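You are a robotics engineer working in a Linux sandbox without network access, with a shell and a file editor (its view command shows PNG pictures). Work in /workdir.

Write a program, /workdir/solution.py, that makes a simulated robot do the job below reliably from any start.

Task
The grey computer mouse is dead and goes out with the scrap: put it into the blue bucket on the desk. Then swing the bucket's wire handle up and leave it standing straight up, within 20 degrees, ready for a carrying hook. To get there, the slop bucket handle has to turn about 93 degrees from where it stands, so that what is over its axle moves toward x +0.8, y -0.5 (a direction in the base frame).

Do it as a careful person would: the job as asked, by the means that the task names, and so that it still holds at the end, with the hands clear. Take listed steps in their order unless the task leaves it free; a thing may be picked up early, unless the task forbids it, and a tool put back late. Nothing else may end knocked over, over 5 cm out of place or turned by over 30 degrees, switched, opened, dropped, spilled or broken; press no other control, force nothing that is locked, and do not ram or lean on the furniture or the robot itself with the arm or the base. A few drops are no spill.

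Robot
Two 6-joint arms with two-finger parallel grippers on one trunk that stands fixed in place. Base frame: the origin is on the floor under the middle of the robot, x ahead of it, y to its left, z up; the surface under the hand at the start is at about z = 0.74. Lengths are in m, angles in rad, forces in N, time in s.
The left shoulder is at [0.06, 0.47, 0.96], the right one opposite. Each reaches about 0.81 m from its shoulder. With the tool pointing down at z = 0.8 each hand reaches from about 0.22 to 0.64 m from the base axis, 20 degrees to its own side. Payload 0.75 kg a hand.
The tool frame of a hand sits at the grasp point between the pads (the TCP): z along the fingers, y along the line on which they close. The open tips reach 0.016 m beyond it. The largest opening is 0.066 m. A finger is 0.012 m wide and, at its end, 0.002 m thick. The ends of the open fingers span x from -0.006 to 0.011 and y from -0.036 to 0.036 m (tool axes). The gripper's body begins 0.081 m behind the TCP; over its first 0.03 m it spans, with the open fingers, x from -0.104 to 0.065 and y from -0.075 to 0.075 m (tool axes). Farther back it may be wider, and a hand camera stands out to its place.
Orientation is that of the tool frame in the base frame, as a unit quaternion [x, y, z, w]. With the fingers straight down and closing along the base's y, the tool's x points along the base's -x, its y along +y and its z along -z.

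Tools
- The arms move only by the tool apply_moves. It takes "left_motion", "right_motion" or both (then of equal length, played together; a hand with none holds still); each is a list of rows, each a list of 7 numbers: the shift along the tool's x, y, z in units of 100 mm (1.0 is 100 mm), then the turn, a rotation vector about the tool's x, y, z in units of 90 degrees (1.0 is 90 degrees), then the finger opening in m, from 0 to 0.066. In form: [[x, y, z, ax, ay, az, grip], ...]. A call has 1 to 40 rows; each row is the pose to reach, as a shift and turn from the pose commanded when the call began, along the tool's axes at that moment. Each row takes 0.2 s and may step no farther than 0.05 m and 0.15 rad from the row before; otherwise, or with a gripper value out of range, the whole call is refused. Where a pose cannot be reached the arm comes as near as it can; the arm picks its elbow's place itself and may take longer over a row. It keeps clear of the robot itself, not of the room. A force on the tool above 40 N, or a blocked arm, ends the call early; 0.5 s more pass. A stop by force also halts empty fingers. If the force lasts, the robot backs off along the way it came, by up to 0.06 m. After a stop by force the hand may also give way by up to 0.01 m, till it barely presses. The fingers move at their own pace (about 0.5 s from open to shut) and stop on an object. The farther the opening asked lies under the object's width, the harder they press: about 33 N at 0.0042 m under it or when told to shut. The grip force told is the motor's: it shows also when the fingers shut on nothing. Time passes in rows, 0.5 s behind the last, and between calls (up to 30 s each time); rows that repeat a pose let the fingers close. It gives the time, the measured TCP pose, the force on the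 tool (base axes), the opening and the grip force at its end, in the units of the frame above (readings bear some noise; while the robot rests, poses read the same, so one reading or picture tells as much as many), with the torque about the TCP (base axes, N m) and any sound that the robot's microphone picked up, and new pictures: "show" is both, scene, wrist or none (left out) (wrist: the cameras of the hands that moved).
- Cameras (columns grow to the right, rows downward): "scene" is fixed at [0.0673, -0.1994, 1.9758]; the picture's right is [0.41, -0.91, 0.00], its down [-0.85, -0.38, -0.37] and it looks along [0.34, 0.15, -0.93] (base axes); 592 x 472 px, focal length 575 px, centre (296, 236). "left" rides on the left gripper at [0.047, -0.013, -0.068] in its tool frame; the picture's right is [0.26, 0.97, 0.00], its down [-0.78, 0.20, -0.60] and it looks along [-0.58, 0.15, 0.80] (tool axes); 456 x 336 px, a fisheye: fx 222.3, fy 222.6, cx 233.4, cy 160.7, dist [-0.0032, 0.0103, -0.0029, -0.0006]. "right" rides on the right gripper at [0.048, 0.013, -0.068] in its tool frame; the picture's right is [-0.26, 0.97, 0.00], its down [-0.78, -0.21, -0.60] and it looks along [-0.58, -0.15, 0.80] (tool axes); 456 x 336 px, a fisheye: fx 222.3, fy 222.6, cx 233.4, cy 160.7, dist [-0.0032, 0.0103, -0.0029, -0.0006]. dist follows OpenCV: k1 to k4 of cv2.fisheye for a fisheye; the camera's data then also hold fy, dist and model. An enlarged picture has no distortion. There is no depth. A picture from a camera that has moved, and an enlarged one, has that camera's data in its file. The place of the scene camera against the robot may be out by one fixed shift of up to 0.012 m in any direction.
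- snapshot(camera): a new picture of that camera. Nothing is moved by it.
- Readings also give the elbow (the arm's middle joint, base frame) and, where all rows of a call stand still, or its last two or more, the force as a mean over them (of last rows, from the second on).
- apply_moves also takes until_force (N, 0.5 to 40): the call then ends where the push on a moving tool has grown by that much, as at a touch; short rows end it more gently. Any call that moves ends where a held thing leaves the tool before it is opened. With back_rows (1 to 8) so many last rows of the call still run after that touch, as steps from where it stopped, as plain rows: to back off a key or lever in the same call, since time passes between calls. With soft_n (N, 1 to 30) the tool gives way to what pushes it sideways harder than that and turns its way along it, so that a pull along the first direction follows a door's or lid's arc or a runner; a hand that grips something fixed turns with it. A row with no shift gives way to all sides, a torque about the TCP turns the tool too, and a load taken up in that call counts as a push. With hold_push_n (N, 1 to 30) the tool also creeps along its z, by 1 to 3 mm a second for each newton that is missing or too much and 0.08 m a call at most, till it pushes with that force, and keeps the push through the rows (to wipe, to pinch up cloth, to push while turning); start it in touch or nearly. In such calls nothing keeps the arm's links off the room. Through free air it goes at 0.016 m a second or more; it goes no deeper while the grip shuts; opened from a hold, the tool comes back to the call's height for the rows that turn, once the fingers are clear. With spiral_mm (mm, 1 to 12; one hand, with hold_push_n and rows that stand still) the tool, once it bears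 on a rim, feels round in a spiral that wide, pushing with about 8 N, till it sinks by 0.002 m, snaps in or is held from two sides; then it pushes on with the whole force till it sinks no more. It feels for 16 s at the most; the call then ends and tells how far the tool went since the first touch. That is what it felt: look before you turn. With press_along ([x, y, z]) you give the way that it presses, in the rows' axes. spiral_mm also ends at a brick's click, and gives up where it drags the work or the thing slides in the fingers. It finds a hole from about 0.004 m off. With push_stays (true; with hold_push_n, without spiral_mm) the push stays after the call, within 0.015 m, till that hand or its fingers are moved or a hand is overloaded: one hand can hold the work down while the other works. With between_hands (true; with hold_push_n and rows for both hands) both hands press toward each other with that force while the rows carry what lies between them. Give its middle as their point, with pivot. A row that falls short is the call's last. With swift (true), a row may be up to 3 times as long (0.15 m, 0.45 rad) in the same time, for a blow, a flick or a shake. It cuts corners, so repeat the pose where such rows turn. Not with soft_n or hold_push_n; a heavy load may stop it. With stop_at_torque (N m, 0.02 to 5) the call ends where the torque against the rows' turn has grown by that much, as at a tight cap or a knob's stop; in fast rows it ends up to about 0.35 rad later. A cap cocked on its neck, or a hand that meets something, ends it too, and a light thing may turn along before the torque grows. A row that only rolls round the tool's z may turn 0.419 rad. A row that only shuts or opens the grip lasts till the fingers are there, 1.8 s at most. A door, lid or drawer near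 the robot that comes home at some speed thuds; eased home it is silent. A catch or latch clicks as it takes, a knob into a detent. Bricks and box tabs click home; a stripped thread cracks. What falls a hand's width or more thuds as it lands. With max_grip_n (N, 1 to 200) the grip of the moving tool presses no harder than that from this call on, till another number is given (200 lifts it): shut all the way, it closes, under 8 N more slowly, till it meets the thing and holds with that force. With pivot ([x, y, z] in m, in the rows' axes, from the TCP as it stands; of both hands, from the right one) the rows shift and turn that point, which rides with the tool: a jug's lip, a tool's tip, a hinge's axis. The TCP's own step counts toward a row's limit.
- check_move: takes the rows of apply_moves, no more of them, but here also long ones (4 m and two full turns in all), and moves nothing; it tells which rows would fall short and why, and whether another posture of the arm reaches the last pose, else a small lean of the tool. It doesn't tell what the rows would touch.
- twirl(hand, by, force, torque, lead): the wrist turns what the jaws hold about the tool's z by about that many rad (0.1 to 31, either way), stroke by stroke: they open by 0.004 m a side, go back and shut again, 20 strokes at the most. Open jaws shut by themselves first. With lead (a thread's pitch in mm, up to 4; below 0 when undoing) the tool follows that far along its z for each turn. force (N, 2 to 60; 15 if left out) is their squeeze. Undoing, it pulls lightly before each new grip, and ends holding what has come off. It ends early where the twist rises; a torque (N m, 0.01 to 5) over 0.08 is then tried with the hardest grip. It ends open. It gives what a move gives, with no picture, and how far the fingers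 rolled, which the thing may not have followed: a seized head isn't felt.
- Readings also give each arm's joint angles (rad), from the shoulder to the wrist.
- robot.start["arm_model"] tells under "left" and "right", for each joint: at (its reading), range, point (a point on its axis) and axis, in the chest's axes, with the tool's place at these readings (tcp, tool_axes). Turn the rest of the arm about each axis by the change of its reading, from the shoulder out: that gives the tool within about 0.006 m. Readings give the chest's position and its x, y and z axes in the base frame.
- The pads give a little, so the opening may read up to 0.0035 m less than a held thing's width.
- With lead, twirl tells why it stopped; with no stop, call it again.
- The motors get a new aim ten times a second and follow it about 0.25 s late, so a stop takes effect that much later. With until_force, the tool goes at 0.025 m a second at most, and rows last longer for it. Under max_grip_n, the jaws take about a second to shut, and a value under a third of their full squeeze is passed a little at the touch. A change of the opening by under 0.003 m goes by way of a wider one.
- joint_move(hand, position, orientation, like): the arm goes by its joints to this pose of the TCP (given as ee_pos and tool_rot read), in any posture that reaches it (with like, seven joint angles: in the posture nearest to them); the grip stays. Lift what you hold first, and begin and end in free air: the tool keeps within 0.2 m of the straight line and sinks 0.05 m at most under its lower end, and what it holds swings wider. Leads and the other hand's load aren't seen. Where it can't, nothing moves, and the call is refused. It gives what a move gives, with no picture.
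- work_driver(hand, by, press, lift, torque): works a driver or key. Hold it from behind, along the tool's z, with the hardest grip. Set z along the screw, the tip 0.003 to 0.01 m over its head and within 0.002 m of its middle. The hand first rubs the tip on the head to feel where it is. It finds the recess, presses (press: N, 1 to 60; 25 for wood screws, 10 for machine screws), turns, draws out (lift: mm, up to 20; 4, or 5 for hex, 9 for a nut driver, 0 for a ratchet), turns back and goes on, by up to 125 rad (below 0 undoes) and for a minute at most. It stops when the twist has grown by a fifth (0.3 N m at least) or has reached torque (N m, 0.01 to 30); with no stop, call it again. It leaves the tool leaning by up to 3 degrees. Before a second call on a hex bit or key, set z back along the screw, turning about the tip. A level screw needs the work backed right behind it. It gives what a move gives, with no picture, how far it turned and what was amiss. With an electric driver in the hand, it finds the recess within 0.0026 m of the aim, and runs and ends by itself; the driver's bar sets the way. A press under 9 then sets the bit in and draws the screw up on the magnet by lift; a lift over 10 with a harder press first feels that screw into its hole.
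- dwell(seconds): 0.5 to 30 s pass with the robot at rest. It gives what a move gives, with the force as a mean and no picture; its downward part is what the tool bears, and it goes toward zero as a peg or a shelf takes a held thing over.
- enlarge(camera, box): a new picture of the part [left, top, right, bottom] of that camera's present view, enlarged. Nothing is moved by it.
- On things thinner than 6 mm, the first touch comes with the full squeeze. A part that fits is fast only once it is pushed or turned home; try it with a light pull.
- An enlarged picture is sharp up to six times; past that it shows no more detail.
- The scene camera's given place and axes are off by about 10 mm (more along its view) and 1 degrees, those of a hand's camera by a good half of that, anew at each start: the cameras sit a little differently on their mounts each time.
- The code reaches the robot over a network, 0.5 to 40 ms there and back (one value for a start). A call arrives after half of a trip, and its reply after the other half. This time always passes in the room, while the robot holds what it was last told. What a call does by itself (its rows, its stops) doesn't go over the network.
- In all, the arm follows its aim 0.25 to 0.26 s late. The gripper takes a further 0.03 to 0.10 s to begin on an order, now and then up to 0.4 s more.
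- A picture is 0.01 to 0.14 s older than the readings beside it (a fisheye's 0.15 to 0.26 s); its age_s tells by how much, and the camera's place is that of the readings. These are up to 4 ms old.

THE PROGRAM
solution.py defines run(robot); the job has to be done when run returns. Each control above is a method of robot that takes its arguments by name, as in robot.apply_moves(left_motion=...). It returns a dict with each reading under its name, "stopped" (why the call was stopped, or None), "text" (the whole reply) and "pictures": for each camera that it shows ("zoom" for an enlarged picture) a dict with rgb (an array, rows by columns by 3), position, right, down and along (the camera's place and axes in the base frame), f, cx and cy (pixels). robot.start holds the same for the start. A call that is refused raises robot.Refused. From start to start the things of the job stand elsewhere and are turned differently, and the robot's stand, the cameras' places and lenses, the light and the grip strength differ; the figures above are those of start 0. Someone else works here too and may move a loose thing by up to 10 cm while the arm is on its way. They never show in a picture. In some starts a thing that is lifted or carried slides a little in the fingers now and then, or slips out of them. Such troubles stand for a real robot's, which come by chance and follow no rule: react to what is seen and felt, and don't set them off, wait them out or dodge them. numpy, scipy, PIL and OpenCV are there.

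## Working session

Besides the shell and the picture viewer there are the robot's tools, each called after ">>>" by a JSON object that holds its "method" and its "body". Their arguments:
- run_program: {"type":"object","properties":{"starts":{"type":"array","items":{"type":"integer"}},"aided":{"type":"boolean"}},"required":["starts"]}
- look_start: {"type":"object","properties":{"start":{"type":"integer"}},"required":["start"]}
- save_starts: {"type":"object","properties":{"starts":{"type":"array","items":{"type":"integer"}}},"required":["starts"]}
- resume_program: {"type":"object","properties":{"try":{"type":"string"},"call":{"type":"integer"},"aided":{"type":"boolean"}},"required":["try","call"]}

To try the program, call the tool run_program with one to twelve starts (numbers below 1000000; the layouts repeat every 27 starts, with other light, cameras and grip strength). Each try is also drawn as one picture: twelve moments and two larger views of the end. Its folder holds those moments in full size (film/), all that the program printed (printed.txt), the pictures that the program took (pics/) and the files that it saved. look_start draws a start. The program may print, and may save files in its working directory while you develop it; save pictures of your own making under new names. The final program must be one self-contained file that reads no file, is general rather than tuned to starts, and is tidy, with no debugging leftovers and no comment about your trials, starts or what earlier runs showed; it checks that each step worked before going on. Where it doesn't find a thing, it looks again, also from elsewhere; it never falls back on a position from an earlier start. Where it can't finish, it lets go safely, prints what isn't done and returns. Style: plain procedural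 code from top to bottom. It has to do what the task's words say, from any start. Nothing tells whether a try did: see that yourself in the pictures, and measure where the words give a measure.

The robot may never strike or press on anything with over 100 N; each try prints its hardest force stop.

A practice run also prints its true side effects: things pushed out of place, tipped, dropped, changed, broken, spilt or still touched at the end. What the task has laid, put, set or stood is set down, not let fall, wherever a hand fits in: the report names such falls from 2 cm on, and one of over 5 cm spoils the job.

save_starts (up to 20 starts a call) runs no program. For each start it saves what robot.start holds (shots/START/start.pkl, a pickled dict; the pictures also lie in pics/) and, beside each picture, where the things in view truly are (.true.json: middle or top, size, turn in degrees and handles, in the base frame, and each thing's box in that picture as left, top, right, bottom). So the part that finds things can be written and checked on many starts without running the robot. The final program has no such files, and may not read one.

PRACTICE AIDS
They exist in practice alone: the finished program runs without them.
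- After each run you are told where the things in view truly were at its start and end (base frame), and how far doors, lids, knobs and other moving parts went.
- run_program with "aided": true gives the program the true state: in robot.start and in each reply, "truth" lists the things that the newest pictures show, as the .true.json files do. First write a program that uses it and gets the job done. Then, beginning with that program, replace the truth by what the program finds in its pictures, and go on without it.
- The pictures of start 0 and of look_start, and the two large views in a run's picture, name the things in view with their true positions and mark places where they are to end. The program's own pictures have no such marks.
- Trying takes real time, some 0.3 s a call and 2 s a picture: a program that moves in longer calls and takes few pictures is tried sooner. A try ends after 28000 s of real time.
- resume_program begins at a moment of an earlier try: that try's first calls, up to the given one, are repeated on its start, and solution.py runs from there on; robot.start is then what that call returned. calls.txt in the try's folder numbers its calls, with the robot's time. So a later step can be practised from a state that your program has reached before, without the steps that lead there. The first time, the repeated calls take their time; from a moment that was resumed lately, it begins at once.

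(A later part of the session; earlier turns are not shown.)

```bash
cd /workdir && cat dev/parts/40_sight.py dev/parts/50_job.py
```

```text
# ---------------------------------------------------------------- looking

# The share of its outline that a picture has to bear out before a thing counts as seen.
SURE = {"mouse": 0.39, "bucket": 0.3, "handle": 0.38, "desk": 0.33, "left": 0.48, "right": 0.48}
SHIFTED = {"mouse": [0.08, 0.08, 0.002, 3.0, 0.02, 0.02], "bucket": [0.08, 0.08, 0.05]}
SLID = [0.006, 0.002, 0.006, 0.06, 0.06, 0.5]
YAWS = np.radians(np.arange(-180, 180, 12))
CAMERAS = ("scene", "scene", "left", "right")    # in the order in which they are tried


def look(world, camera, around=None, span=0.0):
    """A picture with the robot at rest; from the scene camera, it can be enlarged to a span round a point."""
    robot = world["robot"]
    note(world, robot.dwell(seconds=0.5))
    if around is None:
        picture = prepared(world, camera, robot.snapshot(camera=camera)["pictures"][camera])
        return picture if camera == "scene" else calibrated(world, picture)
    whole, eye = robot.start["pictures"]["scene"], frame(world, "scene camera")
    half = whole["f"] * span / np.linalg.norm(around - eye[0])
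    centre = np.clip(pixels(whole, eye, around[None])[0], half, np.array(whole["rgb"].shape[1::-1]) - half)
    box = np.r_[centre - half, centre + half].round().astype(int).tolist()
    return prepared(world, camera, robot.enlarge(camera=camera, box=box)["pictures"]["zoom"])


def may_lie(world, state):
    """Tells whether the mouse can be where this state has it."""
    middle = frame(world, "mouse", state)[0] + 0.02 * UP
    return desk_under(world, middle) > -0.02 and min(furniture_distance(world, middle), bucket_distance(world, middle)) > 0.01


def fits(world, picture, thing, states, reach, cover, count):
    """The best fits of a thing near these states or where it is thought to be, as (quality, state, edges)."""
    finds = seek(world, picture, thing, states, reach)[:count] + seek(world, picture, thing, [world["state"]], 0.006)
    found = (refine(world, picture, find, cover) for find in finds)
    return sorted((fit for fit in found if thing != "mouse" or may_lie(world, fit[1])), key=lambda fit: -fit[0])


def spot(world, picture, thing, states, reach, loose, count=3, credit=0.0):
    """Take a thing into the belief if the picture shows it near these states. Tells whether it does.

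    A fit that lies where the thing was expected may be poorer by `credit`."""
    expected = frame(world, thing)
    for quality, state, edges in fits(world, picture, thing, states, reach, loose, count):
        shift, turned = chain(inverse(expected), frame(world, thing, state))
        if quality + credit * (np.linalg.norm(shift) < 0.03 and np.linalg.norm(rotvec(turned)) < 0.2) > SURE[thing]:
            believe(world, picture, [edges], state, loose)
            return True
    return False


def varied(world, name, *steps):
    """States like the believed one, with one unknown changed by every combination of these steps."""
    return guessed(world, name, world["state"][SLOT[name]] + grid(*steps))


def calibrated(world, picture):
    """Find how a hand's camera sits on its mount, from the open fingers' outlines against the lighter of two backgrounds."""
    hand, steps = picture["camera"], [-0.005, 0.0, 0.005]
    if world[hand]["calibrated"] or world[hand]["width"] < OPEN - 0.003:
        return picture
    both = dict(picture, rgb=np.maximum(picture["rgb"], world["robot"].start["pictures"][hand]["rgb"]))
    mounts = varied(world, hand + " camera", steps, steps, np.linspace(-0.018, 0.018, 13), [0], [0], [0])
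    world[hand]["calibrated"] = spot(world, both, hand, mounts, 0.008, world["cover"], 20)
    return prepared(world, hand, picture)


def support(world, picture, things, states):
    """How well the picture bears out the outlines of these things, for each of these states."""
    scores = np.zeros(len(states))
    for thing in things:
        gradient = slopes(picture, thing, 1.0)
        for k, state in enumerate(states):
            edges = outline(world, picture, thing, state)
            if len(edges["at"]):
                scores[k] += np.sum(borne(match(gradient, edges, 0.0015 * edges["scale"])) - 0.3)
    return scores


def mouse_states(world, steps):
    """States with the mouse turned every way about its middle, and that shifted by these steps."""
    v = grid(steps, steps, [0], YAWS)
    pinches = frame(world, "mouse")[0] + v[:, :3] + turn(2, v[:, 3]) @ PINCH
    return guessed(world, "mouse", np.column_stack([pinches, v[:, 3], np.zeros((len(v), 2))]))


def either_way_up(world, picture, steps, reach, cover, count):
    """Quality and state of the mouse's best fit as lying on its sole, and as overturned."""
    ways = (fits(dict(world, overturned=way), picture, "mouse", mouse_states(world, steps), reach, cover, count) for way in (False, True))
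    return [found[0][:2] if found else (0.0, world["state"]) for found in ways]


def see_mouse(world, picture, credit=0.1):
    """Find the mouse near where it is thought to lie, however it is turned. That it has fallen on its back has to be plain."""
    loose = loosened(world["cover"], "mouse", SHIFTED["mouse"])
    (on_sole, _), (on_back, _) = either_way_up(world, picture, [0.0], 0.05, loose, 4)
    world["overturned"] = bool(on_back > (on_sole if world["overturned"] else max(on_sole, SURE["mouse"]) + 0.1))
    spreads = [[0.0]] if picture["camera"] == "scene" else [[0.0], [0.0, -0.045, 0.045, -0.09, 0.09]]
    world["mouse seen"] = any(spot(world, picture, "mouse", mouse_states(world, steps), 0.05, loose, 4 * len(steps), credit)
                              for steps in spreads)
    return world["mouse seen"]


def see_load(world, picture):
    """Measure how the mouse sits between the fingers."""
    world["cover"] = loosened(world["cover"], "mouse", 0.3 * np.array(SLID))
    pivoted = varied(world, "mouse", [0], [0], [0], [0], [0], np.radians(np.arange(-20, 61, 8)) * -1)
    return spot(world, picture, "mouse", pivoted, 0.012, loosened(world["cover"], "mouse", SLID), 4, 0.1)


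def see_bucket(world, picture, close=False):
    """Find the bucket near where it is thought to stand. From close by, too little of it shows to tell that it was moved."""
    if close:
        return spot(world, picture, "bucket", [world["state"]], 0.025, loosened(world["cover"], "bucket", [0.006, 0.006, 0]))
    steps = [0.0, -0.06, 0.06]
    return spot(world, picture, "bucket", varied(world, "bucket", steps, steps, [0]), 0.05,
                loosened(world["cover"], "bucket", SHIFTED["bucket"]), 4)


def handle_states(world, lifts, turns):
    """States with the handle at each of these lifts and the bucket turned on by each of these angles."""
    states = np.repeat(varied(world, "bucket", [0], [0], turns), len(lifts), axis=0)
    states[:, SLOT["handle"]] = grid(turns, lifts)[:, 1:]
    return states


def see_handle(world, picture, lifts):
    """Find the handle at one of these lifts, if need be on a bucket that has turned a little."""
    for turns in ([0.0], [-0.3, -0.2, -0.1, 0.1, 0.2, 0.3]):
        loose = loosened(loosened(world["cover"], "handle", [1.0]), "bucket", [0, 0, max(turns)])
        if spot(world, picture, "handle", handle_states(world, lifts, turns), 0.012, loose, 4):
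            return True
    return False


def see_turn(world, picture, lifts):
    """Find from spout and handle how the bucket is turned, with the handle at one of these lifts. Tells whether that is sure."""
    states = handle_states(world, lifts, np.radians(np.arange(-180, 180, 4)))
    scores = support(world, picture, ["bucket", "handle"], states)
    world["state"] = states[np.argmax(scores)]
    world["cover"] = loosened(loosened(world["cover"], "bucket", [0, 0, 0.1]), "handle", [0.02])
    rivals = frame(world, "handle", states)[1][..., 0] @ frame(world, "handle")[1][:, 0] < np.cos(0.4)
    return see_handle(world, picture, world["state"][SLOT["handle"]]) or scores.max() > scores[rivals].max() + 5


# ---------------------------------------------------------------- the mouse

def lying(world):
    """The mouse's pose, set level."""
    origin, axes = frame(world, "mouse")
    level = turn(2, bearing(axes[:, 0]))
    return origin + (axes - level) @ PINCH, level


def pass_mouse(world, holder, pose, doubt):
    """Note that the mouse, at this pose, now moves with that hand, or with none."""
    world["holder"] = holder
    origin, axes = chain(inverse(frame(world, holder)), pose) if holder else pose
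    assume(world, "mouse", [*(origin + axes @ PINCH), *Rotation.from_matrix(axes).as_euler("ZXY")], doubt)


def release(world, hand, seat):
    """Open the fingers over a surface of this height."""
    origin, axes = lying(world)
    fingers(world, hand, OPEN)
    pass_mouse(world, None, (origin * [1, 1, 0] + seat * UP, axes), SHIFTED["mouse"])
    world["mouse seen"] = False


def holding(world, hand):
    """Tells whether the mouse is still between the fingers; if not, they open."""
    if world[hand]["width"] < 0.025:
        print("The mouse has slipped from the fingers.")
        release(world, hand, MOUSE_SEAT)
    return world["holder"] == hand


def pinch_room(world, hand, tilt, side):
    return np.nan_to_num(pinch_worth(world, hand, lying(world), np.array([tilt]), np.array([side]))[0], nan=-1.0)


def approach(world, hand, pose):
    """Bring a hand to a pose near the mouse. Tells whether it got there with the bucket where it was.

    The mouse as seen from above and the bucket as seen from the hand tell a shifted mouse from an arm that is off its readings."""
    world["mouse seen"] = False
    park(world, other_hand(hand))
    if not travel(world, hand, posture(hand, *pose)) or bucket_moved(world):
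        return False
    picture = look(world, "scene", frame(world, "mouse")[0], 0.12)
    spot(world, picture, "mouse", [world["state"]], 0.05, loosened(world["cover"], "mouse", SHIFTED["mouse"]))
    spot(world, look(world, hand), "bucket", [world["state"]], 0.04, world["cover"], credit=0.15)
    return True


def pick(world, hand, tilt, side):
    """Come to the mouse in stages, looking at each, and lift it by its buttons. Tells whether it is held."""
    def target(by):
        return backed(chain(lying(world), hold(tilt, side)), by)

    least = min(pinch_room(world, hand, tilt, side), 0.02) - 0.008
    if not approach(world, hand, target(STAND_OFF)):
        return False
    for here, there in ((STAND_OFF, 0.035), (0.035, 0.0), (0.0, 0.0)):
        seen = see_mouse(world, look(world, hand))
        off = np.linalg.norm(target(here)[0] - frame(world, hand)[0])
        if not seen or pinch_room(world, hand, tilt, side) < least or off > 0.012 + here / 2:
            back_off(world, hand, STAND_OFF - here)
            return False
        if (here or off > 0.003) and not glide(world, hand, [target(here), target(there)], 0.012, exact=not there):
            back_off(world, hand, 0.06)
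            return False
    world["picked at"] = frame(world, hand)
    fingers(world, hand, 0.0)
    pass_mouse(world, hand, frame(world, "mouse"), [0.003, 0.004, 0.003, 0.08, 0.08, 0.08])
    position, axes = target(0.01)
    return holding(world, hand) and glide(world, hand, [(position + 0.02 * UP, axes)], 0.012) and holding(world, hand)


def set_down(world, hand, position, axes):
    """Lay the held mouse on the desk, with the tool at this pose, and see where it lies."""
    if not (travel(world, hand, posture(hand, position + 0.035 * UP, axes)) and holding(world, hand)):
        return
    glide(world, hand, [(position - PRESS * UP, axes)], 0.01)
    release(world, hand, MOUSE_SEAT)
    back_off(world, hand, STAND_OFF)
    see_mouse(world, look(world, hand))


def put_back(world):
    """Lay a mouse that is still held where it was taken from."""
    hand = world["holder"]
    for _ in range(3):
        if world["holder"] and holding(world, hand):
            set_down(world, hand, *world["picked at"])
    if world["holder"]:
        raise Unfinished("there is no free way to lay the mouse down")


def shove(world, hand, v):
    """Push the mouse out of a tight spot with the fingertips."""
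    above = shove_path(lying(world), v)[1][0]
    if not approach(world, hand, above):
        return
    see_mouse(world, look(world, hand))
    moved, poses = shove_path(lying(world), v)
    if np.linalg.norm(poses[0][0] - above[0]) < 0.035:
        fingers(world, hand, 0.03)
        if not glide(world, hand, poses, 0.012):
            back_off(world, hand, 0.06)
        fingers(world, hand, OPEN)
        pass_mouse(world, None, moved, SHIFTED["mouse"])
        see_mouse(world, look(world, hand))


def hoist(world, hand):
    """Raise the held mouse, well inside the desk's edge, as far as there is room. Tells whether that went without trouble."""
    gap, path = plan_hoist(world, hand)
    return gap < ROOMY or (follow(world, hand, path[1:]) and not bucket_moved(world))


def over_bucket(world, hand):
    """Carry the held mouse over the rim. Gives the postures that lead from there to the floor, or None."""
    for _ in range(6):
        picture = look(world, hand)
        if not holding(world, hand):
            return None
        see_load(world, picture)
        high = frame(world, hand)[0][2] > BUCKET_TOP
        if high and not see_bucket(world, picture):
            find_bucket(world)
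        entries = (plan_entry(world, hand, bottom) for bottom in (-PRESS, 0.01, 0.025))
        path = next((path for gap, path in entries if gap > -0.015), None)
        if path is None:
            return None
        close = np.linalg.norm(tool_pose(hand, path[0])[0] - frame(world, hand)[0]) < 0.08
        if (high or hoist(world, hand)) and travel(world, hand, path[0]) and close:
            return path
    return None


def climb(world, hand, path, step):
    """Take a hand back up to the beginning of the path by which it went down."""
    above = np.sum(tool_pose(hand, path[1:])[0][:, 2] > frame(world, hand)[0][2] + 0.005)
    drive(world, hand, path[above::-1], step)


def lay_in_bucket(world, hand):
    """Lay the held mouse on the bucket's floor and see that it lies there."""
    path = over_bucket(world, hand)
    if path is None:
        return
    if drive(world, hand, path[:-2], 0.025):
        drive(world, hand, path[-2:], 0.01)
    if holding(world, hand) and frame(world, hand)[0][2] < tool_pose(hand, path[-1])[0][2] + 0.03:
        release(world, hand, BUCKET_FLOOR)
        climb(world, hand, path[-6:], 0.015)
        see_mouse(world, look(world, hand))
    climb(world, hand, path, 0.025)


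def in_bucket(world):
    return np.hypot(*within(world, "bucket", frame(world, "mouse")[0])[:2]) < FOOT_RADIUS - 0.015


def move_mouse(world):
    """Take the mouse one step on: out of a tight spot, into the reach of the arm at the bucket, or into the bucket."""
    hand, tilt, side, place = plan_pick(world)
    room = pinch_room(world, hand, tilt, side)
    push = plan_shove(world) if room < ROOMY else None
    if push:
        return shove(world, *push)
    if room < -0.015:
        raise Unfinished("the mouse lies where no hand can take it")
    if pick(world, hand, tilt, side):
        if place:
            set_down(world, hand, *chain(place, hold(tilt, side)))
        else:
            lay_in_bucket(world, hand)
    put_back(world)


def scrap_mouse(world):
    for _ in range(24):
        if not world["mouse seen"]:
            survey(world)
            find_mouse(world)
        if in_bucket(world):
            return
        move_mouse(world)
    raise Unfinished("the mouse would not go into the bucket")


# ---------------------------------------------------------------- the handle

def lift_of(world):
    """How far the handle is raised from the side on which it lay."""
    lift = world["state"][SLOT["handle"]][0]
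    return np.pi - lift if world["handle side"] else lift


def watch_handle(world, hand, degrees=()):
    """Measure bucket and handle with a hand's camera, else from above; the handle lies, or stands at about one of these lifts."""
    lifts = np.r_[LYING[0], np.radians(degrees)]
    for camera, around in ((hand, None), ("scene", frame(world, "handle")[0])):
        picture = look(world, camera, around, 0.2)
        world["cover"] = loosened(loosened(world["cover"], "bucket", [0.003, 0.003, 0.02]), "handle", [0.2 * (len(degrees) > 1)])
        see_bucket(world, picture, close=camera == hand)
        if see_handle(world, picture, np.pi - lifts if world["handle side"] else lifts):
            return True
    return False


def scoop(world, hand, stance, deeper):
    """Slip a fingertip under the lying handle and lift it past the rim. Tells whether the handle came along."""
    def pose(rise, by=0.0):
        return backed(scoop_pose(world, stance, rise, deeper), by)

    if not travel(world, hand, posture(hand, *pose(0.0, STAND_OFF))) or bucket_moved(world) or not watch_handle(world, hand):
        return False
    if np.linalg.norm(pose(0.0, STAND_OFF)[0] - frame(world, hand)[0]) > 0.045:
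        return False
    lifted = (glide(world, hand, [pose(0.0, 0.04), pose(0.0)], 0.012, exact=True) and watch_handle(world, hand, [2])
              and glide(world, hand, [pose(0.0)], exact=True) and glide(world, hand, [pose(0.8), pose(1.0)], 0.008)
              and watch_handle(world, hand, range(2, 35, 5)) and lift_of(world) > np.radians(8))
    if not lifted:
        back_off(world, hand, 0.06)
    return lifted


def sweep(world, hand, low, high):
    """Push the handle most of the way up, in stages. Tells whether it came along and the bucket stayed."""
    stood = frame(world, "bucket")[0]
    poses = [sweep_pose(world, low, high, share) for share in np.linspace(0, 0.8, 8)]
    for stage, degrees in ((poses[:4], range(30, 80, 5)), (poses[4:], range(60, 100, 5))):
        if not (glide(world, hand, stage, 0.012) and watch_handle(world, hand, degrees)):
            return False
        if lift_of(world) < np.radians(15) or np.linalg.norm(frame(world, "bucket")[0] - stood) > 0.03:
            return False
    return True


def true_up(world, hand, stance):
    """Nudge the handle with either finger till it stands upright."""
    for _ in range(6):
        short = np.pi / 2 - lift_of(world)
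        if not np.radians(2.5) < abs(short) < np.radians(45):
            return
        now, then = (pushing_pose(world, lift_of(world) + share * short, stance, float(short < 0)) for share in (0.0, 0.85))
        miss = frame(world, hand)[0] - now[0]
        touching = np.linalg.norm(miss) < 0.02
        if not (glide(world, hand, [(then[0] + touching * miss, then[1])], 0.006) and watch_handle(world, hand, range(60, 121, 5))):
            return


def swing_handle(world, deeper):
    """Take the handle loosely between the open fingers, swing it up and let go of it."""
    world["handle side"] = np.pi * (world["state"][SLOT["handle"]][0] > np.pi / 2)
    worth, hand, low, high = plan_lift(world)
    if worth < -0.1:
        raise Unfinished("the handle lies where no hand can reach it")
    if not scoop(world, hand, low, deeper):
        return
    if sweep(world, hand, low, high):
        true_up(world, hand, high)
    if lift_of(world) > np.radians(75):
        glide(world, hand, [pushing_pose(world, lift_of(world), high, 0.5)], 0.01)
    back_off(world, hand, 0.06)


def raise_handle(world):
    survey(world)
    for deeper in (0.0, 0.002, 0.004, 0.002, 0.006):
        swing_handle(world, deeper)
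        survey(world, np.r_[LYING, STANDING])
        if abs(lift_of(world) - np.pi / 2) < np.radians(14):
            return
        print("The handle is not up yet.")
    raise Unfinished("the handle would not stay up")


# ---------------------------------------------------------------- the job

def new_world(robot):
    world = {"robot": robot, "state": np.zeros(ENDS[-1]), "cover": np.diag(np.concatenate(list(DOUBT.values())) ** 2),
             "holder": None, "mouse seen": False, "overturned": False, "scene camera": camera_pose(robot.start["pictures"]["scene"]),
             **{hand: {"grip": OPEN, "lag": 0.085, "calibrated": False} for hand in HANDS}}
    note(world, robot.start)
    for hand in HANDS:
        rest(world, hand)
        world[hand + " camera"] = chain(inverse(frame(world, hand)), camera_pose(robot.start["pictures"][hand]))
    world["state"][SLOT["handle"]] = LYING[0]
    return world


def give_up(world):
    """Lay down what is held and take the arms away, as far as that can be done."""
    try:
        put_back(world)
        for hand in HANDS:
            park(world, hand)
    except (Unfinished, world["robot"].Refused) as trouble:
        print(f"The arms are not parked ({trouble}).")


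def run(robot):
    world = new_world(robot)
    to_do = ["put the mouse into the bucket", "stand the handle up"]
    try:
        find_desk(world)
        scrap_mouse(world)
        to_do.pop(0)
        raise_handle(world)
    except (Unfinished, robot.Refused) as trouble:
        give_up(world)
        print(f"Not done: {' and '.join(to_do)} ({trouble}).")
        return
    print("The mouse lies in the bucket and the handle stands upright.")
```

```bash
cd /workdir && cat dev/parts/22_looks.py dev/parts/24_belief.py; cat dev/vt.py; cat dev/t26.py
```

```text
# ---------------------------------------------------------------- how things look

def solid(points, shade, against=0):
    """A convex part. `against` is 1 if it is lighter than any background, -1 if darker, else 0."""
    hull = ConvexHull(points)
    edges = [(i, j, *np.delete(corners, k)) for i, corners in enumerate(hull.simplices)
             for k, j in enumerate(hull.neighbors[i]) if i < j]
    edges = np.array(edges)
    return {"faces": np.unique(hull.equations.round(5), axis=0), "sides": hull.equations[edges[:, :2]],
            "ends": hull.points[edges[:, 2:]], "middle": hull.points.mean(0), "shade": shade, "against": against}


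def ring(a, b, z, count=24, centre=(0.0, 0.0)):
    return heading(np.arange(count) * 2 * np.pi / count) * [a, b, 0] + [*centre, z]


def dome(centre, a, b, c):
    return np.vstack([ring(a * np.cos(t), b * np.cos(t), centre[2] + c * np.sin(t), 20, centre[:2])
                      for t in np.linspace(0, 1.4, 6)])


def prism(profile, y0, y1):
    return np.array([[x, y, z] for x, z in profile for y in (y0, y1)])


def strokes(corners, z):
    corners = np.column_stack([corners, np.full(len(corners), z)])
    return np.stack([corners[:-1], corners[1:]], 1)


BUTTON = [(0.002, 0.0305), (-0.0012, 0.0363), (0.02, 0.0348), (0.028, 0.0327), (0.0555, 0.019), (0.057, 0.0155), (0.0535, 0.0142)]
MOUSE_PIECES = [
    (np.vstack([ring(0.0582, 0.0313, z, 20, (-0.003, 0.0)) for z in (0.001, 0.0055)]), 0),
    (dome((-0.003, 0.0, 0.0057), 0.057, 0.03, 0.031), 2),
    (dome((-0.0117, -0.0153, 0.0025), 0.037, 0.024, 0.0215), 1),
    (prism(BUTTON, 0.0036, 0.0205), 3),
    (prism(BUTTON, -0.0036, -0.0205), 3),
    (prism(ring(0.006, 0.006, 0, 10, (0.0265, 0.0298))[:, :2], -0.0032, 0.0032), 0, -1),
]
# How the pieces lie in the mouse's level frame when it rests on its sole, and when it is overturned.
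MOUSE_RESTS = [(np.zeros(3), np.eye(3)), (np.array([-0.008, 0.0, 0.0387]), turn(1, -0.21) @ turn(0, np.pi))]
MOUSE_PARTS = [[solid(origin + points @ axes.T, *looks) for points, *looks in MOUSE_PIECES] for origin, axes in MOUSE_RESTS]
MOUSE_SKIN = [np.unique(np.vstack([part["ends"][:, 0] for part in parts]), axis=0) for parts in MOUSE_PARTS]
BUCKET_PARTS = [
    solid(np.vstack([ring(FOOT_RADIUS, FOOT_RADIUS, DESK_TOP, 36), ring(MOUTH_RADIUS, MOUTH_RADIUS, BUCKET_TOP - 0.006, 36)]), 1, 1),
    solid(np.vstack([np.vstack([ring(RIM_RADIUS, RIM_RADIUS, z, 48), ring(0.045, 0.045, z, 24, (0.045 - SPOUT_RADIUS, 0))])
                     for z in (BUCKET_TOP - 0.01, BUCKET_TOP - 0.002)]), 1, 1),
]
GRIP_PARTS = [solid(prism(ring(GRIP_THICK, GRIP_THICK, 0, 12, (WIRE_RADIUS, 0))[:, :2], -GRIP_HALF, GRIP_HALF), 1, 1)]
WIRE = strokes(WIRE_RADIUS * heading(np.linspace(-1.5, 1.5, 41))[:, :2], 0.0)
FINGER_TIP = np.array([[x, y, z] for x, z in ((0.008, 0.0138), (-0.003, 0.0166)) for y in (-0.0004, 0.0002)]
                      + [[x, y, -0.033] for x in (0.0188, -0.0147) for y in (0.002, 0.018)])
FINGER_ROOT = np.array([[x, y, z] for x, z in ((0.019, -0.03), (-0.014, -0.03), (0.026, -0.05), (0.022, -0.075), (-0.034, -0.075))
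                        for y in (0.002, 0.026)])
DESK_LINES = np.vstack([
    strokes(np.vstack([CUT_OUT[::-1] * [1, -1], CUT_OUT]), DESK_TOP),
    strokes([(0.77, -0.063), (0.684, 0.098), (0.665, 0.091), (0.798, -0.231), (0.665, -0.555), (0.684, -0.561), (0.77, -0.401)], 0.845),
    strokes(ring(0.032, 0.032, 0, 16, (0.238, -0.62))[:, :2], DESK_TOP),
    *[strokes(np.array([(0.172, 0.64), (0.188, 0.678), (0.23, 0.695), (0.55, 0.695)]) * [1, side], DESK_TOP) for side in (1, -1)],
    strokes([(0.19, 0.39), (0.307, 0.39), (0.307, 0.432), (0.19, 0.432)], 0.748),
])
# The size (m) of the details by which each thing is told.
GRAIN = {"mouse": 0.002, "bucket": 0.005, "handle": 0.003, "desk": 0.006, "left": 0.0008, "right": 0.0008}
# A thing that shows less of its outline than this counts for less.
IN_VIEW = {"mouse": 0.7, "bucket": 0.5, "handle": 0.5, "desk": 0.5, "left": 0.5, "right": 0.5}


def finger_parts(points, width):
    return [solid((points + [0, width / 2, 0]) * [1, side, 1], 0) for side in (1, -1)]


def parts_of(world, thing):
    if thing in HANDS:
        return finger_parts(FINGER_TIP, world[thing]["width"])
    return MOUSE_PARTS[world["overturned"]] if thing == "mouse" else BUCKET_PARTS


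def crossing(part, points, eye, margin=0.0):
    """Where the lines from the points (0) to the eye (1) enter and leave a part; NaN if they miss it."""
    normals, offsets = part["faces"][:, :3], part["faces"][:, 3] - margin
    rate = (eye - points) @ normals.T + 1e-12
    at = -(points @ normals.T + offsets) / rate
    enter, leave = np.where(rate < 0, at, -np.inf).max(1), np.where(rate > 0, at, np.inf).min(1)
    return np.where(enter < leave, [enter, leave], np.nan)


def past_bucket(points, eye):
    """Which points, given in the bucket's frame, are neither hidden by it nor in line with its rim."""
    enter = np.array([crossing(part, points, eye)[0] for part in BUCKET_PARTS])
    level = points + (eye - points) * (BUCKET_TOP - 0.003 - points[:, 2:]) / (eye[2] - points[:, 2:] + 1e-9)
    off_rim = np.hypot(level[:, 0], level[:, 1]) - MOUTH_RADIUS
    inside = (np.hypot(points[:, 0], points[:, 1]) < FOOT_RADIUS) & (points[:, 2] < AXLE_HEIGHT)
    return np.where(inside, off_rim < 0, ~np.any((enter > 0) & (enter < 1), 0)) & (np.abs(off_rim) > 0.007)


def dotted(ends, spacing):
    """Points at even spacing on these strokes, and the strokes' directions there."""
    along = ends[:, 1] - ends[:, 0]
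    run = np.r_[0, np.cumsum(np.linalg.norm(along, axis=1))]
    marks = np.arange(spacing / 2, run[-1], spacing)
    k = np.searchsorted(run, marks) - 1
    return ends[k, 0] + unit(along[k]) * (marks - run[k])[:, None], unit(along[k])


def silhouette(parts, eye, spacing):
    """Rows of point, direction and contrast (1: lighter inside, -1: darker, 0: either) on the parts' visible outlines."""
    rows = []
    for part in parts:
        facing = part["sides"] @ np.r_[eye, 1] > 0
        points, along = dotted(part["ends"][facing[:, 0] != facing[:, 1]], spacing)
        along *= np.sign(np.sum(np.cross(along, points - eye) * (points - part["middle"]), 1))[:, None]
        contrast, depth, shown = np.full(len(points), part["against"]), np.full(len(points), -np.inf), np.ones(len(points), bool)
        for other in parts:
            if other is not part:
                leave = crossing(other, points, eye)[1]
                nearer = leave > depth
                depth[nearer], contrast[nearer] = leave[nearer], np.sign(part["shade"] - other["shade"])
                shown[nearer] = part["shade"] != other["shade"]
        rows.append(np.column_stack([points, along, contrast])[shown & (depth < 0)])
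    return np.vstack(rows)


def handle_outline(eye, spacing):
    """The same for grip and wire; what is close to the eye gets up to four times as many rows."""
    points, along = dotted(WIRE[np.abs(WIRE[:, :, 1]).min(1) > GRIP_HALF], spacing / 2)
    shown = ~(crossing(GRIP_PARTS[0], points, eye, WIRE_THICK)[1] > 0)
    points, along = points[shown], along[shown]
    aside = WIRE_THICK * unit(np.cross(along, points - eye))
    rows = np.vstack([np.column_stack([points + side * aside, side * along, np.zeros(len(points))]) for side in (1, -1)]
                     + [silhouette(GRIP_PARTS, eye, spacing / 4)])
    run = np.cumsum(np.clip(0.07 / np.linalg.norm(rows[:, :3] - eye, axis=1), 0.25, 1.0))
    return rows[np.diff(run // 1, prepend=0) > 0]


# ---------------------------------------------------------------- what is believed, and how surely

# The unknowns, with how far off each may be at first. An arm's joints are off by a steady part and by
# a part ("play") that changes with the posture; cameras by a shift and a turn in their own axes.
DOUBT = {
    "desk": [0.1, 0.3],
    "bucket": [0.3, 0.3, 0.01],
    "handle": [0.02],
    "mouse": [0.3, 0.3, 0.0015, 3.0, 0.015, 0.015],
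    "scene camera": [0.008, 0.008, 0.014, 0.011, 0.011, 0.011],
    **{hand + part: doubt for hand in HANDS for part, doubt in (
        ("", [0.014, 0.022, 0.03, 0.045, 0.05, 0.05]),
        (" play", [0.004, 0.005, 0.007, 0.008, 0.008, 0.008]),
        (" camera", [0.004, 0.004, 0.007, 0.008, 0.008, 0.008]))},
}
ENDS = np.cumsum([len(doubt) for doubt in DOUBT.values()])
SLOT = {name: slice(end - len(doubt), end) for (name, doubt), end in zip(DOUBT.items(), ENDS)}


def chain(a, b):
    """The pose b, given in the frame a."""
    return a[0] + (a[1] @ b[0][..., None])[..., 0], a[1] @ b[1]


def inverse(a):
    return -a[1].T @ a[0], a[1].T


def camera_pose(picture):
    return np.array(picture["position"]), Rotation.from_matrix(
        np.column_stack([picture[k] for k in ("right", "down", "along")])).as_matrix()


def frame(world, name, state=None):
    """Origin and axes of a thing, a hand or a camera, by the believed state or by other states."""
    state = world["state"] if state is None else state
    v = state[..., SLOT[name]]
    if name in HANDS:
        return tool_pose(name, world[name]["read"] + v + state[..., SLOT[name + " play"]])
    if name.endswith("camera"):
        mounted = chain(world[name], (v[..., :3], spin(v[..., 3:])))
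        return mounted if name == "scene camera" else chain(frame(world, name.split()[0], state), mounted)
    if name == "mouse":
        axes = turn(2, v[..., 3]) @ turn(0, v[..., 4]) @ turn(1, v[..., 5])
        pose = v[..., :3] - axes @ PINCH, axes
        return chain(frame(world, world["holder"], state), pose) if world["holder"] else pose
    if name == "handle":
        return chain(frame(world, "bucket", state), (AXLE_HEIGHT * UP, turn(1, -v[..., 0])))
    return v[..., :2] @ np.eye(2, 3), turn(2, v[..., 2] if name == "bucket" else 0 * v[..., 0])


def other_hand(hand):
    return HANDS[hand == "left"]


def joint_error(world, hand):
    return world["state"][SLOT[hand]] + world["state"][SLOT[hand + " play"]]


def joints(world, hand):
    """The angles at which an arm's joints are believed to stand."""
    return world[hand]["read"] + joint_error(world, hand)


def load_of(world, hand):
    """The mouse's pose in the tool frame, if that hand holds it."""
    return chain(inverse(frame(world, hand)), frame(world, "mouse")) if world["holder"] == hand else None


def loosened(cover, name, doubt):
    """The covariance with more doubt about one of the unknowns."""
    cover = cover.copy()
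    cover[SLOT[name], SLOT[name]] += np.diag(np.square(doubt))
    return cover


def assume(world, name, values, doubt):
    """Begin anew with one of the unknowns."""
    world["state"][SLOT[name]] = values
    world["cover"][SLOT[name], :] = world["cover"][:, SLOT[name]] = 0
    world["cover"] = loosened(world["cover"], name, doubt)


def pixels(picture, eye, points):
    x, y, z = np.moveaxis((points - eye[0][..., None, :]) @ eye[1], -1, 0)
    if picture.get("model") == "fisheye":
        off = np.hypot(x, y) + 1e-9
        angle = np.arctan2(off, z)
        scale = angle * np.polyval([*picture["dist"][::-1], 1], np.minimum(angle, 1.5) ** 2) / off
    else:
        scale = 1 / np.maximum(z, 1e-3)
    return np.stack([picture["cx"] + picture["f"] * scale * x, picture["cy"] + picture.get("fy", picture["f"]) * scale * y], -1)


def sighted(world, picture, thing, points, state):
    """The pixels of points that are given in a thing's own frame."""
    origin, axes = frame(world, thing, state)
    eye = frame(world, picture["camera"] + " camera", state)
    return pixels(picture, eye, origin[..., None, :] + points @ np.swapaxes(axes, -1, -2))


def outline(world, picture, thing, state):
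    """The edges that a thing would show: their points, pixels, outward normals and contrasts, and pixels per metre."""
    camera = picture["camera"]
    eye, (origin, axes) = frame(world, camera + " camera", state), frame(world, thing, state)
    spacing = 1.5 * GRAIN[thing]
    if thing == "desk":
        rows = np.pad(np.hstack(dotted(DESK_LINES, spacing)), ((0, 0), (0, 1)))
    elif thing == "handle":
        rows = handle_outline((eye[0] - origin) @ axes, spacing)
    else:
        rows = silhouette(parts_of(world, thing), (eye[0] - origin) @ axes, spacing)
    points = origin + rows[:, :3] @ axes.T
    at = pixels(picture, eye, points)
    normals = unit(pixels(picture, eye, points + 1e-4 * rows[:, 3:6] @ axes.T) - at)[:, ::-1] * [1, -1]
    height, width = picture["clear"].shape
    shown = picture["clear"][np.clip(at[:, 1], 0, height - 1).astype(int), np.clip(at[:, 0], 0, width - 1).astype(int)]
    if thing in HANDS:
        shown = rows[:, 2] > FINGER_ROOT[:, 2].max()
    elif thing != "bucket":
        centre, turned = frame(world, "bucket", state)
        shown &= past_bucket((points - centre) @ turned, (eye[0] - centre) @ turned)
    return {"thing": thing, "points": rows[shown, :3], "at": at[shown], "normals": normals[shown], "contrast": rows[shown, 6],
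            "scale": picture["f"] / np.linalg.norm(np.vstack([points, origin]).mean(0) - eye[0]), "whole": len(rows)}


def settle(world, picture, marks, state, cover):
    """The state that best fits both the belief and the edges found, its covariance, and what misfit is left."""
    trust = np.linalg.inv(cover)
    for _ in range(3):
        trials = state + 1e-5 * np.eye(len(state) + 1, len(state))
        misfit = np.hstack([np.sum((sighted(world, picture, m["thing"], m["points"], trials) - m["found"]) * m["normals"], -1) / m["blur"]
                            for m in marks])
        slope, misfit = (misfit[:-1] - misfit[-1]) / 1e-5, misfit[-1]
        share = np.hstack([m["weight"] * min(1.0, 12 / (m["weight"].sum() + 1)) for m in marks])
        weight = share / (1 + misfit ** 2)
        sharpness = trust + (slope * weight) @ slope.T
        state = state - np.linalg.solve(sharpness, trust @ (state - world["state"]) + slope @ (weight * misfit))
    change = state - world["state"]
    return state, np.linalg.inv(sharpness), change @ trust @ change + share @ np.log1p(misfit ** 2)


# ---------------------------------------------------------------- finding things in pictures

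def prepared(world, camera, picture):
    """A picture with a mask of what the robot itself does not hide."""
    picture = dict(picture, camera=camera)
    eye = frame(world, camera + " camera")
    clear = np.zeros(picture["rgb"].shape[:2], np.uint8)
    clear[3:-3, 3:-3] = 1
    for hand in HANDS:
        if hand == camera:
            for part in finger_parts(FINGER_TIP, world[hand]["width"]) + finger_parts(FINGER_ROOT, world[hand]["width"]):
                rim = cv2.convexHull(sighted(world, picture, hand, dotted(part["ends"], 0.002)[0], None).astype(np.int32))
                cv2.polylines(cv2.fillConvexPoly(clear, rim, 0), [rim], True, 0, 7)
        else:
            for centre, radius in zip(*arm_balls(hand, joints(world, hand))):
                if (centre - eye[0]) @ eye[1][:, 2] > 0.05:
                    u, v = pixels(picture, eye, centre[None])[0]
                    cv2.circle(clear, (int(u), int(v)), int(picture["f"] * (radius + 0.012) / np.linalg.norm(centre - eye[0])), 0, -1)
    if camera == "scene":
        shelf = SHELF_FRONT + frame(world, "desk")[0][0]
        for slab in (grid([shelf, shelf + 0.4], [-0.8, 1.0], [SHELF_TOP]), grid([-0.1, BEAM_FRONT], [-0.6, 0.6], [BEAM_TOP])):
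            cv2.fillConvexPoly(clear, cv2.convexHull(pixels(picture, eye, slab).astype(np.int32)), 0)
    else:
        clear &= cv2.circle(np.zeros_like(clear), (int(picture["cx"]), int(picture["cy"])), int(1.04 * picture["f"]), 1, -1)
    picture["clear"] = clear > 0
    return picture


def slopes(picture, thing, blur):
    """The picture's gradient, in units of the least that counts as an edge: of blueness for the bucket, else of brightness."""
    rgb = cv2.GaussianBlur(picture["rgb"].astype(np.float32), (0, 0), blur)
    grey = rgb.mean(2)
    patch = (int(8 * blur) | 1,) * 2
    light = cv2.blur(grey, patch)
    tone, gain = grey, float(blur) / 0.012 / np.minimum(light + 20, 235 - 0.6 * light)    # highlights lose contrast
    if thing == "bucket":
        blue = (rgb[..., 2] - rgb[..., 0]) / (rgb[..., 2] + 15)
        cast = np.median(blue[np.abs(blue) < 0.25])
        tone = rgb[..., 2] * (1 - cast) - rgb[..., 0]
        gain *= 0.4 * np.clip((0.22 + cast - cv2.erode(blue, np.ones(patch))) / 0.08, 0, 1)
    return np.dstack(np.gradient(tone)[::-1]) * gain[..., None]


def seek(world, picture, thing, states, reach):
    """Shift a thing's outline over the picture, by up to `reach` (m), for each of these states: (score, state, edges), best first."""
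    drawn = [(state, outline(world, picture, thing, state)) for state in states]
    cell = max(GRAIN[thing] * drawn[0][1]["scale"], 1.0)
    g = slopes(picture, thing, max(0.7, 0.35 * cell))
    size = np.linalg.norm(g, axis=2)
    u, v = np.moveaxis(g / (size[..., None] + 1e-6), -1, 0)
    field = np.dstack([u, v, u * u - v * v, 2 * u * v]) * (size ** 2 / (size ** 2 + 1))[..., None]
    field = cv2.GaussianBlur(cv2.resize(field, None, fx=1 / cell, fy=1 / cell, interpolation=cv2.INTER_AREA), (0, 0), 0.7)
    span = int(reach * drawn[0][1]["scale"] / cell)
    finds = []
    for state, edges in drawn:
        if len(edges["at"]) < 12:
            continue
        cells = np.round((edges["at"] + 0.5) / cell - 0.5).astype(int)
        corner, (u, v), sign = cells.min(0), edges["normals"].T, edges["contrast"]
        stamp = np.zeros((*(cells.max(0) - corner + 1)[::-1], 4), np.float32)
        even = 1 - 0.4 * np.abs(sign)
        np.add.at(stamp, tuple((cells - corner).T[::-1]), np.column_stack([-0.6 * sign * u, -0.6 * sign * v, even * (u * u - v * v), even * 2 * u * v]))
        window = cv2.warpAffine(field, np.column_stack([np.eye(2), span - corner]), (stamp.shape[1] + 2 * span, stamp.shape[0] + 2 * span))
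        _, score, _, where = cv2.minMaxLoc(cv2.matchTemplate(window, stamp, cv2.TM_CCORR))
        edges["found"] = edges["at"] + (np.array(where) - span) * cell
        finds.append((score / np.sqrt(len(cells) * edges["whole"]), state, edges))
    return sorted(finds, key=lambda find: -find[0])


def match(gradient, edges, blur):
    """Look across each expected edge for the real one, about `blur` pixels off."""
    steps = np.linspace(-2.5, 2.5, 21) * max(blur, 1.0)
    spots = (edges["at"][:, None] + steps[:, None] * edges["normals"][:, None]).astype(np.float32)
    g = cv2.remap(gradient, spots, None, cv2.INTER_LINEAR)
    across = np.sum(g * edges["normals"][:, None], -1)
    across = np.where(edges["contrast"][:, None] == 0, np.abs(across), np.maximum(-across * edges["contrast"][:, None], 0))
    worth = (across ** 2 / (np.sum(g * g, -1) + 1e-6)) ** 4 * across ** 2 / (across ** 2 + 1)
    before, here, after = across[:, :-2], across[:, 1:-1], across[:, 2:]
    worth = worth[:, 1:-1] * (here >= before) * (here > after)
    best = np.arange(len(g)), np.argmax(worth * here ** 0.3 * np.exp(-0.25 * (steps[1:-1] / steps[14]) ** 2), 1)
    part = 0.5 * (before - after)[best] / np.minimum((before - 2 * here + after)[best], -1e-6)
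    off = steps[1:-1][best[1]] + np.clip(part, -0.5, 0.5) * (steps[1] - steps[0])
    return dict(edges, found=edges["at"] + off[:, None] * edges["normals"], weight=worth[best], blur=blur, off=off)


def borne(edges):
    """How well each matched edge point bears the outline out, from 0 to 1."""
    return edges["weight"] * np.exp(-0.25 * (edges["off"] / edges["blur"]) ** 2)


def refine(world, picture, find, cover):
    """Fit a find to the picture's edges: the share of its outline that is borne out, the state and the matched edges."""
    _, state, edges = find
    grain = max(GRAIN[edges["thing"]] * edges["scale"], 1.0)
    gradient = slopes(picture, edges["thing"], max(0.7, 0.25 * grain))
    pins = [dict(edges, normals=np.tile(way, (len(edges["at"]), 1)), weight=np.full(len(edges["at"]), 1e4), blur=2 * grain)
            for way in np.eye(2)]
    for _ in range(2):
        state = settle(world, picture, pins, state, cover)[0]
    for share in (1.5, 1.0, 0.7, 0.5, 0.35, 0.3):
        edges = outline(world, picture, edges["thing"], state)
        if len(edges["at"]) < 12 or edges["scale"] < 0.6 * find[2]["scale"]:
            return 0.0, state, edges
        edges = match(gradient, edges, max(share * grain, 0.6))
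        state = settle(world, picture, [edges], state, cover)[0]
    return borne(edges).sum() / max(len(edges["at"]), IN_VIEW[edges["thing"]] * edges["whole"]), state, edges


def guessed(world, name, values):
    """States like the believed one, but for these values of one unknown."""
    states = np.tile(world["state"], (len(values), 1))
    states[:, SLOT[name]] = values
    return states


def grid(*axes):
    return np.stack(np.meshgrid(*axes, indexing="ij"), -1).reshape(-1, len(axes))


def believe(world, picture, marks, state, loose):
    """Take matched edges into the belief; as a thing that was moved, if they do not agree with what was known."""
    still, moved = (settle(world, picture, marks, state, cover) for cover in (world["cover"], loose))
    world["state"], world["cover"], _ = still if still[2] < moved[2] + 12 else moved


import sys,time,pickle; sys.path.insert(0,'/workdir/dev')
from ortho import load
from mont import mont
from lg import loadlog
from scipy.optimize import least_squares
for f in ('10_head','20_room','22_looks','24_belief','26_clear','28_plan'): exec(open(f'/workdir/dev/parts/{f}.py').read())
np.set_printoptions(precision=4,suppress=True,linewidth=220)
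def wrap(a): return (a+np.pi)%(2*np.pi)-np.pi
def upd(w,r):
    if 'left_ee_pos' not in r: return
    for h in HANDS: w.setdefault(h,{}).update(read=np.delete(np.array(r[h+'_joint angles']),2)*JOINT_SIGN[h],width=r[h+'_grip_width'])
def mk(d,th=None):
    w=dict(state=np.zeros(ENDS[-1]),cover=np.diag(np.concatenate(list(DOUBT.values()))**2),holder=None); upd(w,d)
    w['scene camera']=camera_pose(d['pictures']['scene'])
    for h in HANDS: w[h+' camera']=chain(inverse(tool_pose(h,w[h]['read'])),camera_pose(d['pictures'][h]))
    if th: settruth(w,th)
    return w
def truthvals(th):
    b=th['slop bucket']; m=th['grey mouse']; a=np.radians(m['yaw']+90)
    return {'desk':np.array(th['grey headphones']['centre'][:2])-[0.52,-0.685],'bucket':np.r_[b['centre'][:2],np.radians(b['yaw']-90)],'handle':[np.radians(90-th['slop bucket handle']['now'])],
     'mouse':np.r_[np.r_[m['centre'][:2],m['foot_top_z'][0]]+turn(2,a)@(PINCH+[0,0.0045,0]),a,0,0]}
def settruth(w,th):
    for k,v in truthvals(th).items(): w['state'][SLOT[k]]=v
def draw(pic,edgesl,size=440,pad=25,box=None,mask=False):
    at=np.vstack([e['at'] for e in edgesl]); c=(at.max(0)+at.min(0))/2; h=(at.max(0)-at.min(0)).max()/2+pad
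    if box: c,h=np.array(box[:2]),box[2]
    s=size/2/h; src=np.ascontiguousarray(pic['rgb'][...,::-1]); src=(255*(src/255)**0.7).astype(np.uint8)
    if mask: src[~pic['clear'],2]=120
    im=cv2.warpAffine(src,np.array([[s,0,size/2-s*c[0]],[0,s,size/2-s*c[1]]]),(size,size),flags=cv2.INTER_CUBIC)
    for e in edgesl:
        ok=e['weight']*np.exp(-0.25*(e['off']/e['blur'])**2) if 'off' in e else np.ones(len(e['at']))
        for p,o in zip((e['at']-c)*s+size/2,ok): cv2.circle(im,(int(round(p[0])),int(round(p[1]))),1,(0,255,0) if o>0.4 else (0,0,255),-1)
    return im
import glob
for f in ('30_motion','40_sight','50_job'): exec(open(f'/workdir/dev/parts/{f}.py').read())
def rundir(run): return glob.glob('/workdir/runs/%03d_start%s'%(int(str(run).split('.')[0]),(str(run).split('.')+['*'])[1]))[0]
def spots(run):
    f=open(rundir(run)+'/spots.pkl','rb'); out={}
    while True:
        try: s=pickle.load(f); out[s['k']]=s
        except EOFError: return out
def picof(log,s):
    for n,name,kw,r,st in log[::-1]:
        if n<=s['n'] and name in('snapshot','enlarge'): return prepared(s['world'],s['camera'],list(r['pictures'].values())[0])
def show(run,ks,out='dev/m1.png',cols=4,full=False,mask=False):
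    S=spots(run); L=loadlog(rundir(run)); ims=[];lab=[]
    for k in ks:
        s=S[k]; pic=picof(L,s); h,w=pic['rgb'].shape[:2]; e=[f[2] for f in s['found'][:1] if len(f[2]['at'])]
        ims.append(draw(pic,e or [dict(at=np.zeros((1,2)))],box=(w/2,h/2,w/2) if full or not e else None,mask=mask)); lab.append('s%d %s %s'%(k,s['thing'],['%.2f'%f[0] for f in s['found'][:1]]))
    mont(ims,out,cols,1,lab)
def show2(items,out='dev/m1.png',cols=4,full=False,mask=False,dots=True):
    ims=[];lab=[]
    for run,ks in items:
        S=spots(run); L=loadlog(rundir(run))
        for k in ks:
            s=S[k]; pic=picof(L,s); h,w=pic['rgb'].shape[:2]; e=[f[2] for f in s['found'][:1] if len(f[2]['at'])]
            ims.append(draw(pic,e or [dict(at=np.zeros((1,2)))],box=(w/2,h/2,w/2) if full or not e else None,mask=mask)); lab.append('%s s%d %s %s'%(run,k,s['thing'],['%.2f'%f[0] for f in s['found'][:1]]))
    mont(ims,out,cols,1,lab)
import pickle,glob,numpy as np
O=sum((pickle.load(open(f,'rb')) for f in glob.glob('dev/side*.pkl')),[])
print(len(O))
for v in [k for k in O[0][5] if k!='up']:
    print(v,'true',' '.join('%.2f/%.2f'%(o[5][v],o[5]['up']) for o in O if o[3]>90))
    F=sorted([o for o in O if o[3]<90 and o[5][v]>o[5]['up']],key=lambda o:-o[5][v])
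    print('   false',len(F),' | '.join('%s s%d %s d%.2f %.2f/%.2f'%(o[0],o[1],o[2][0],o[4],o[5][v],o[5]['up']) for o in F[:10]))
```

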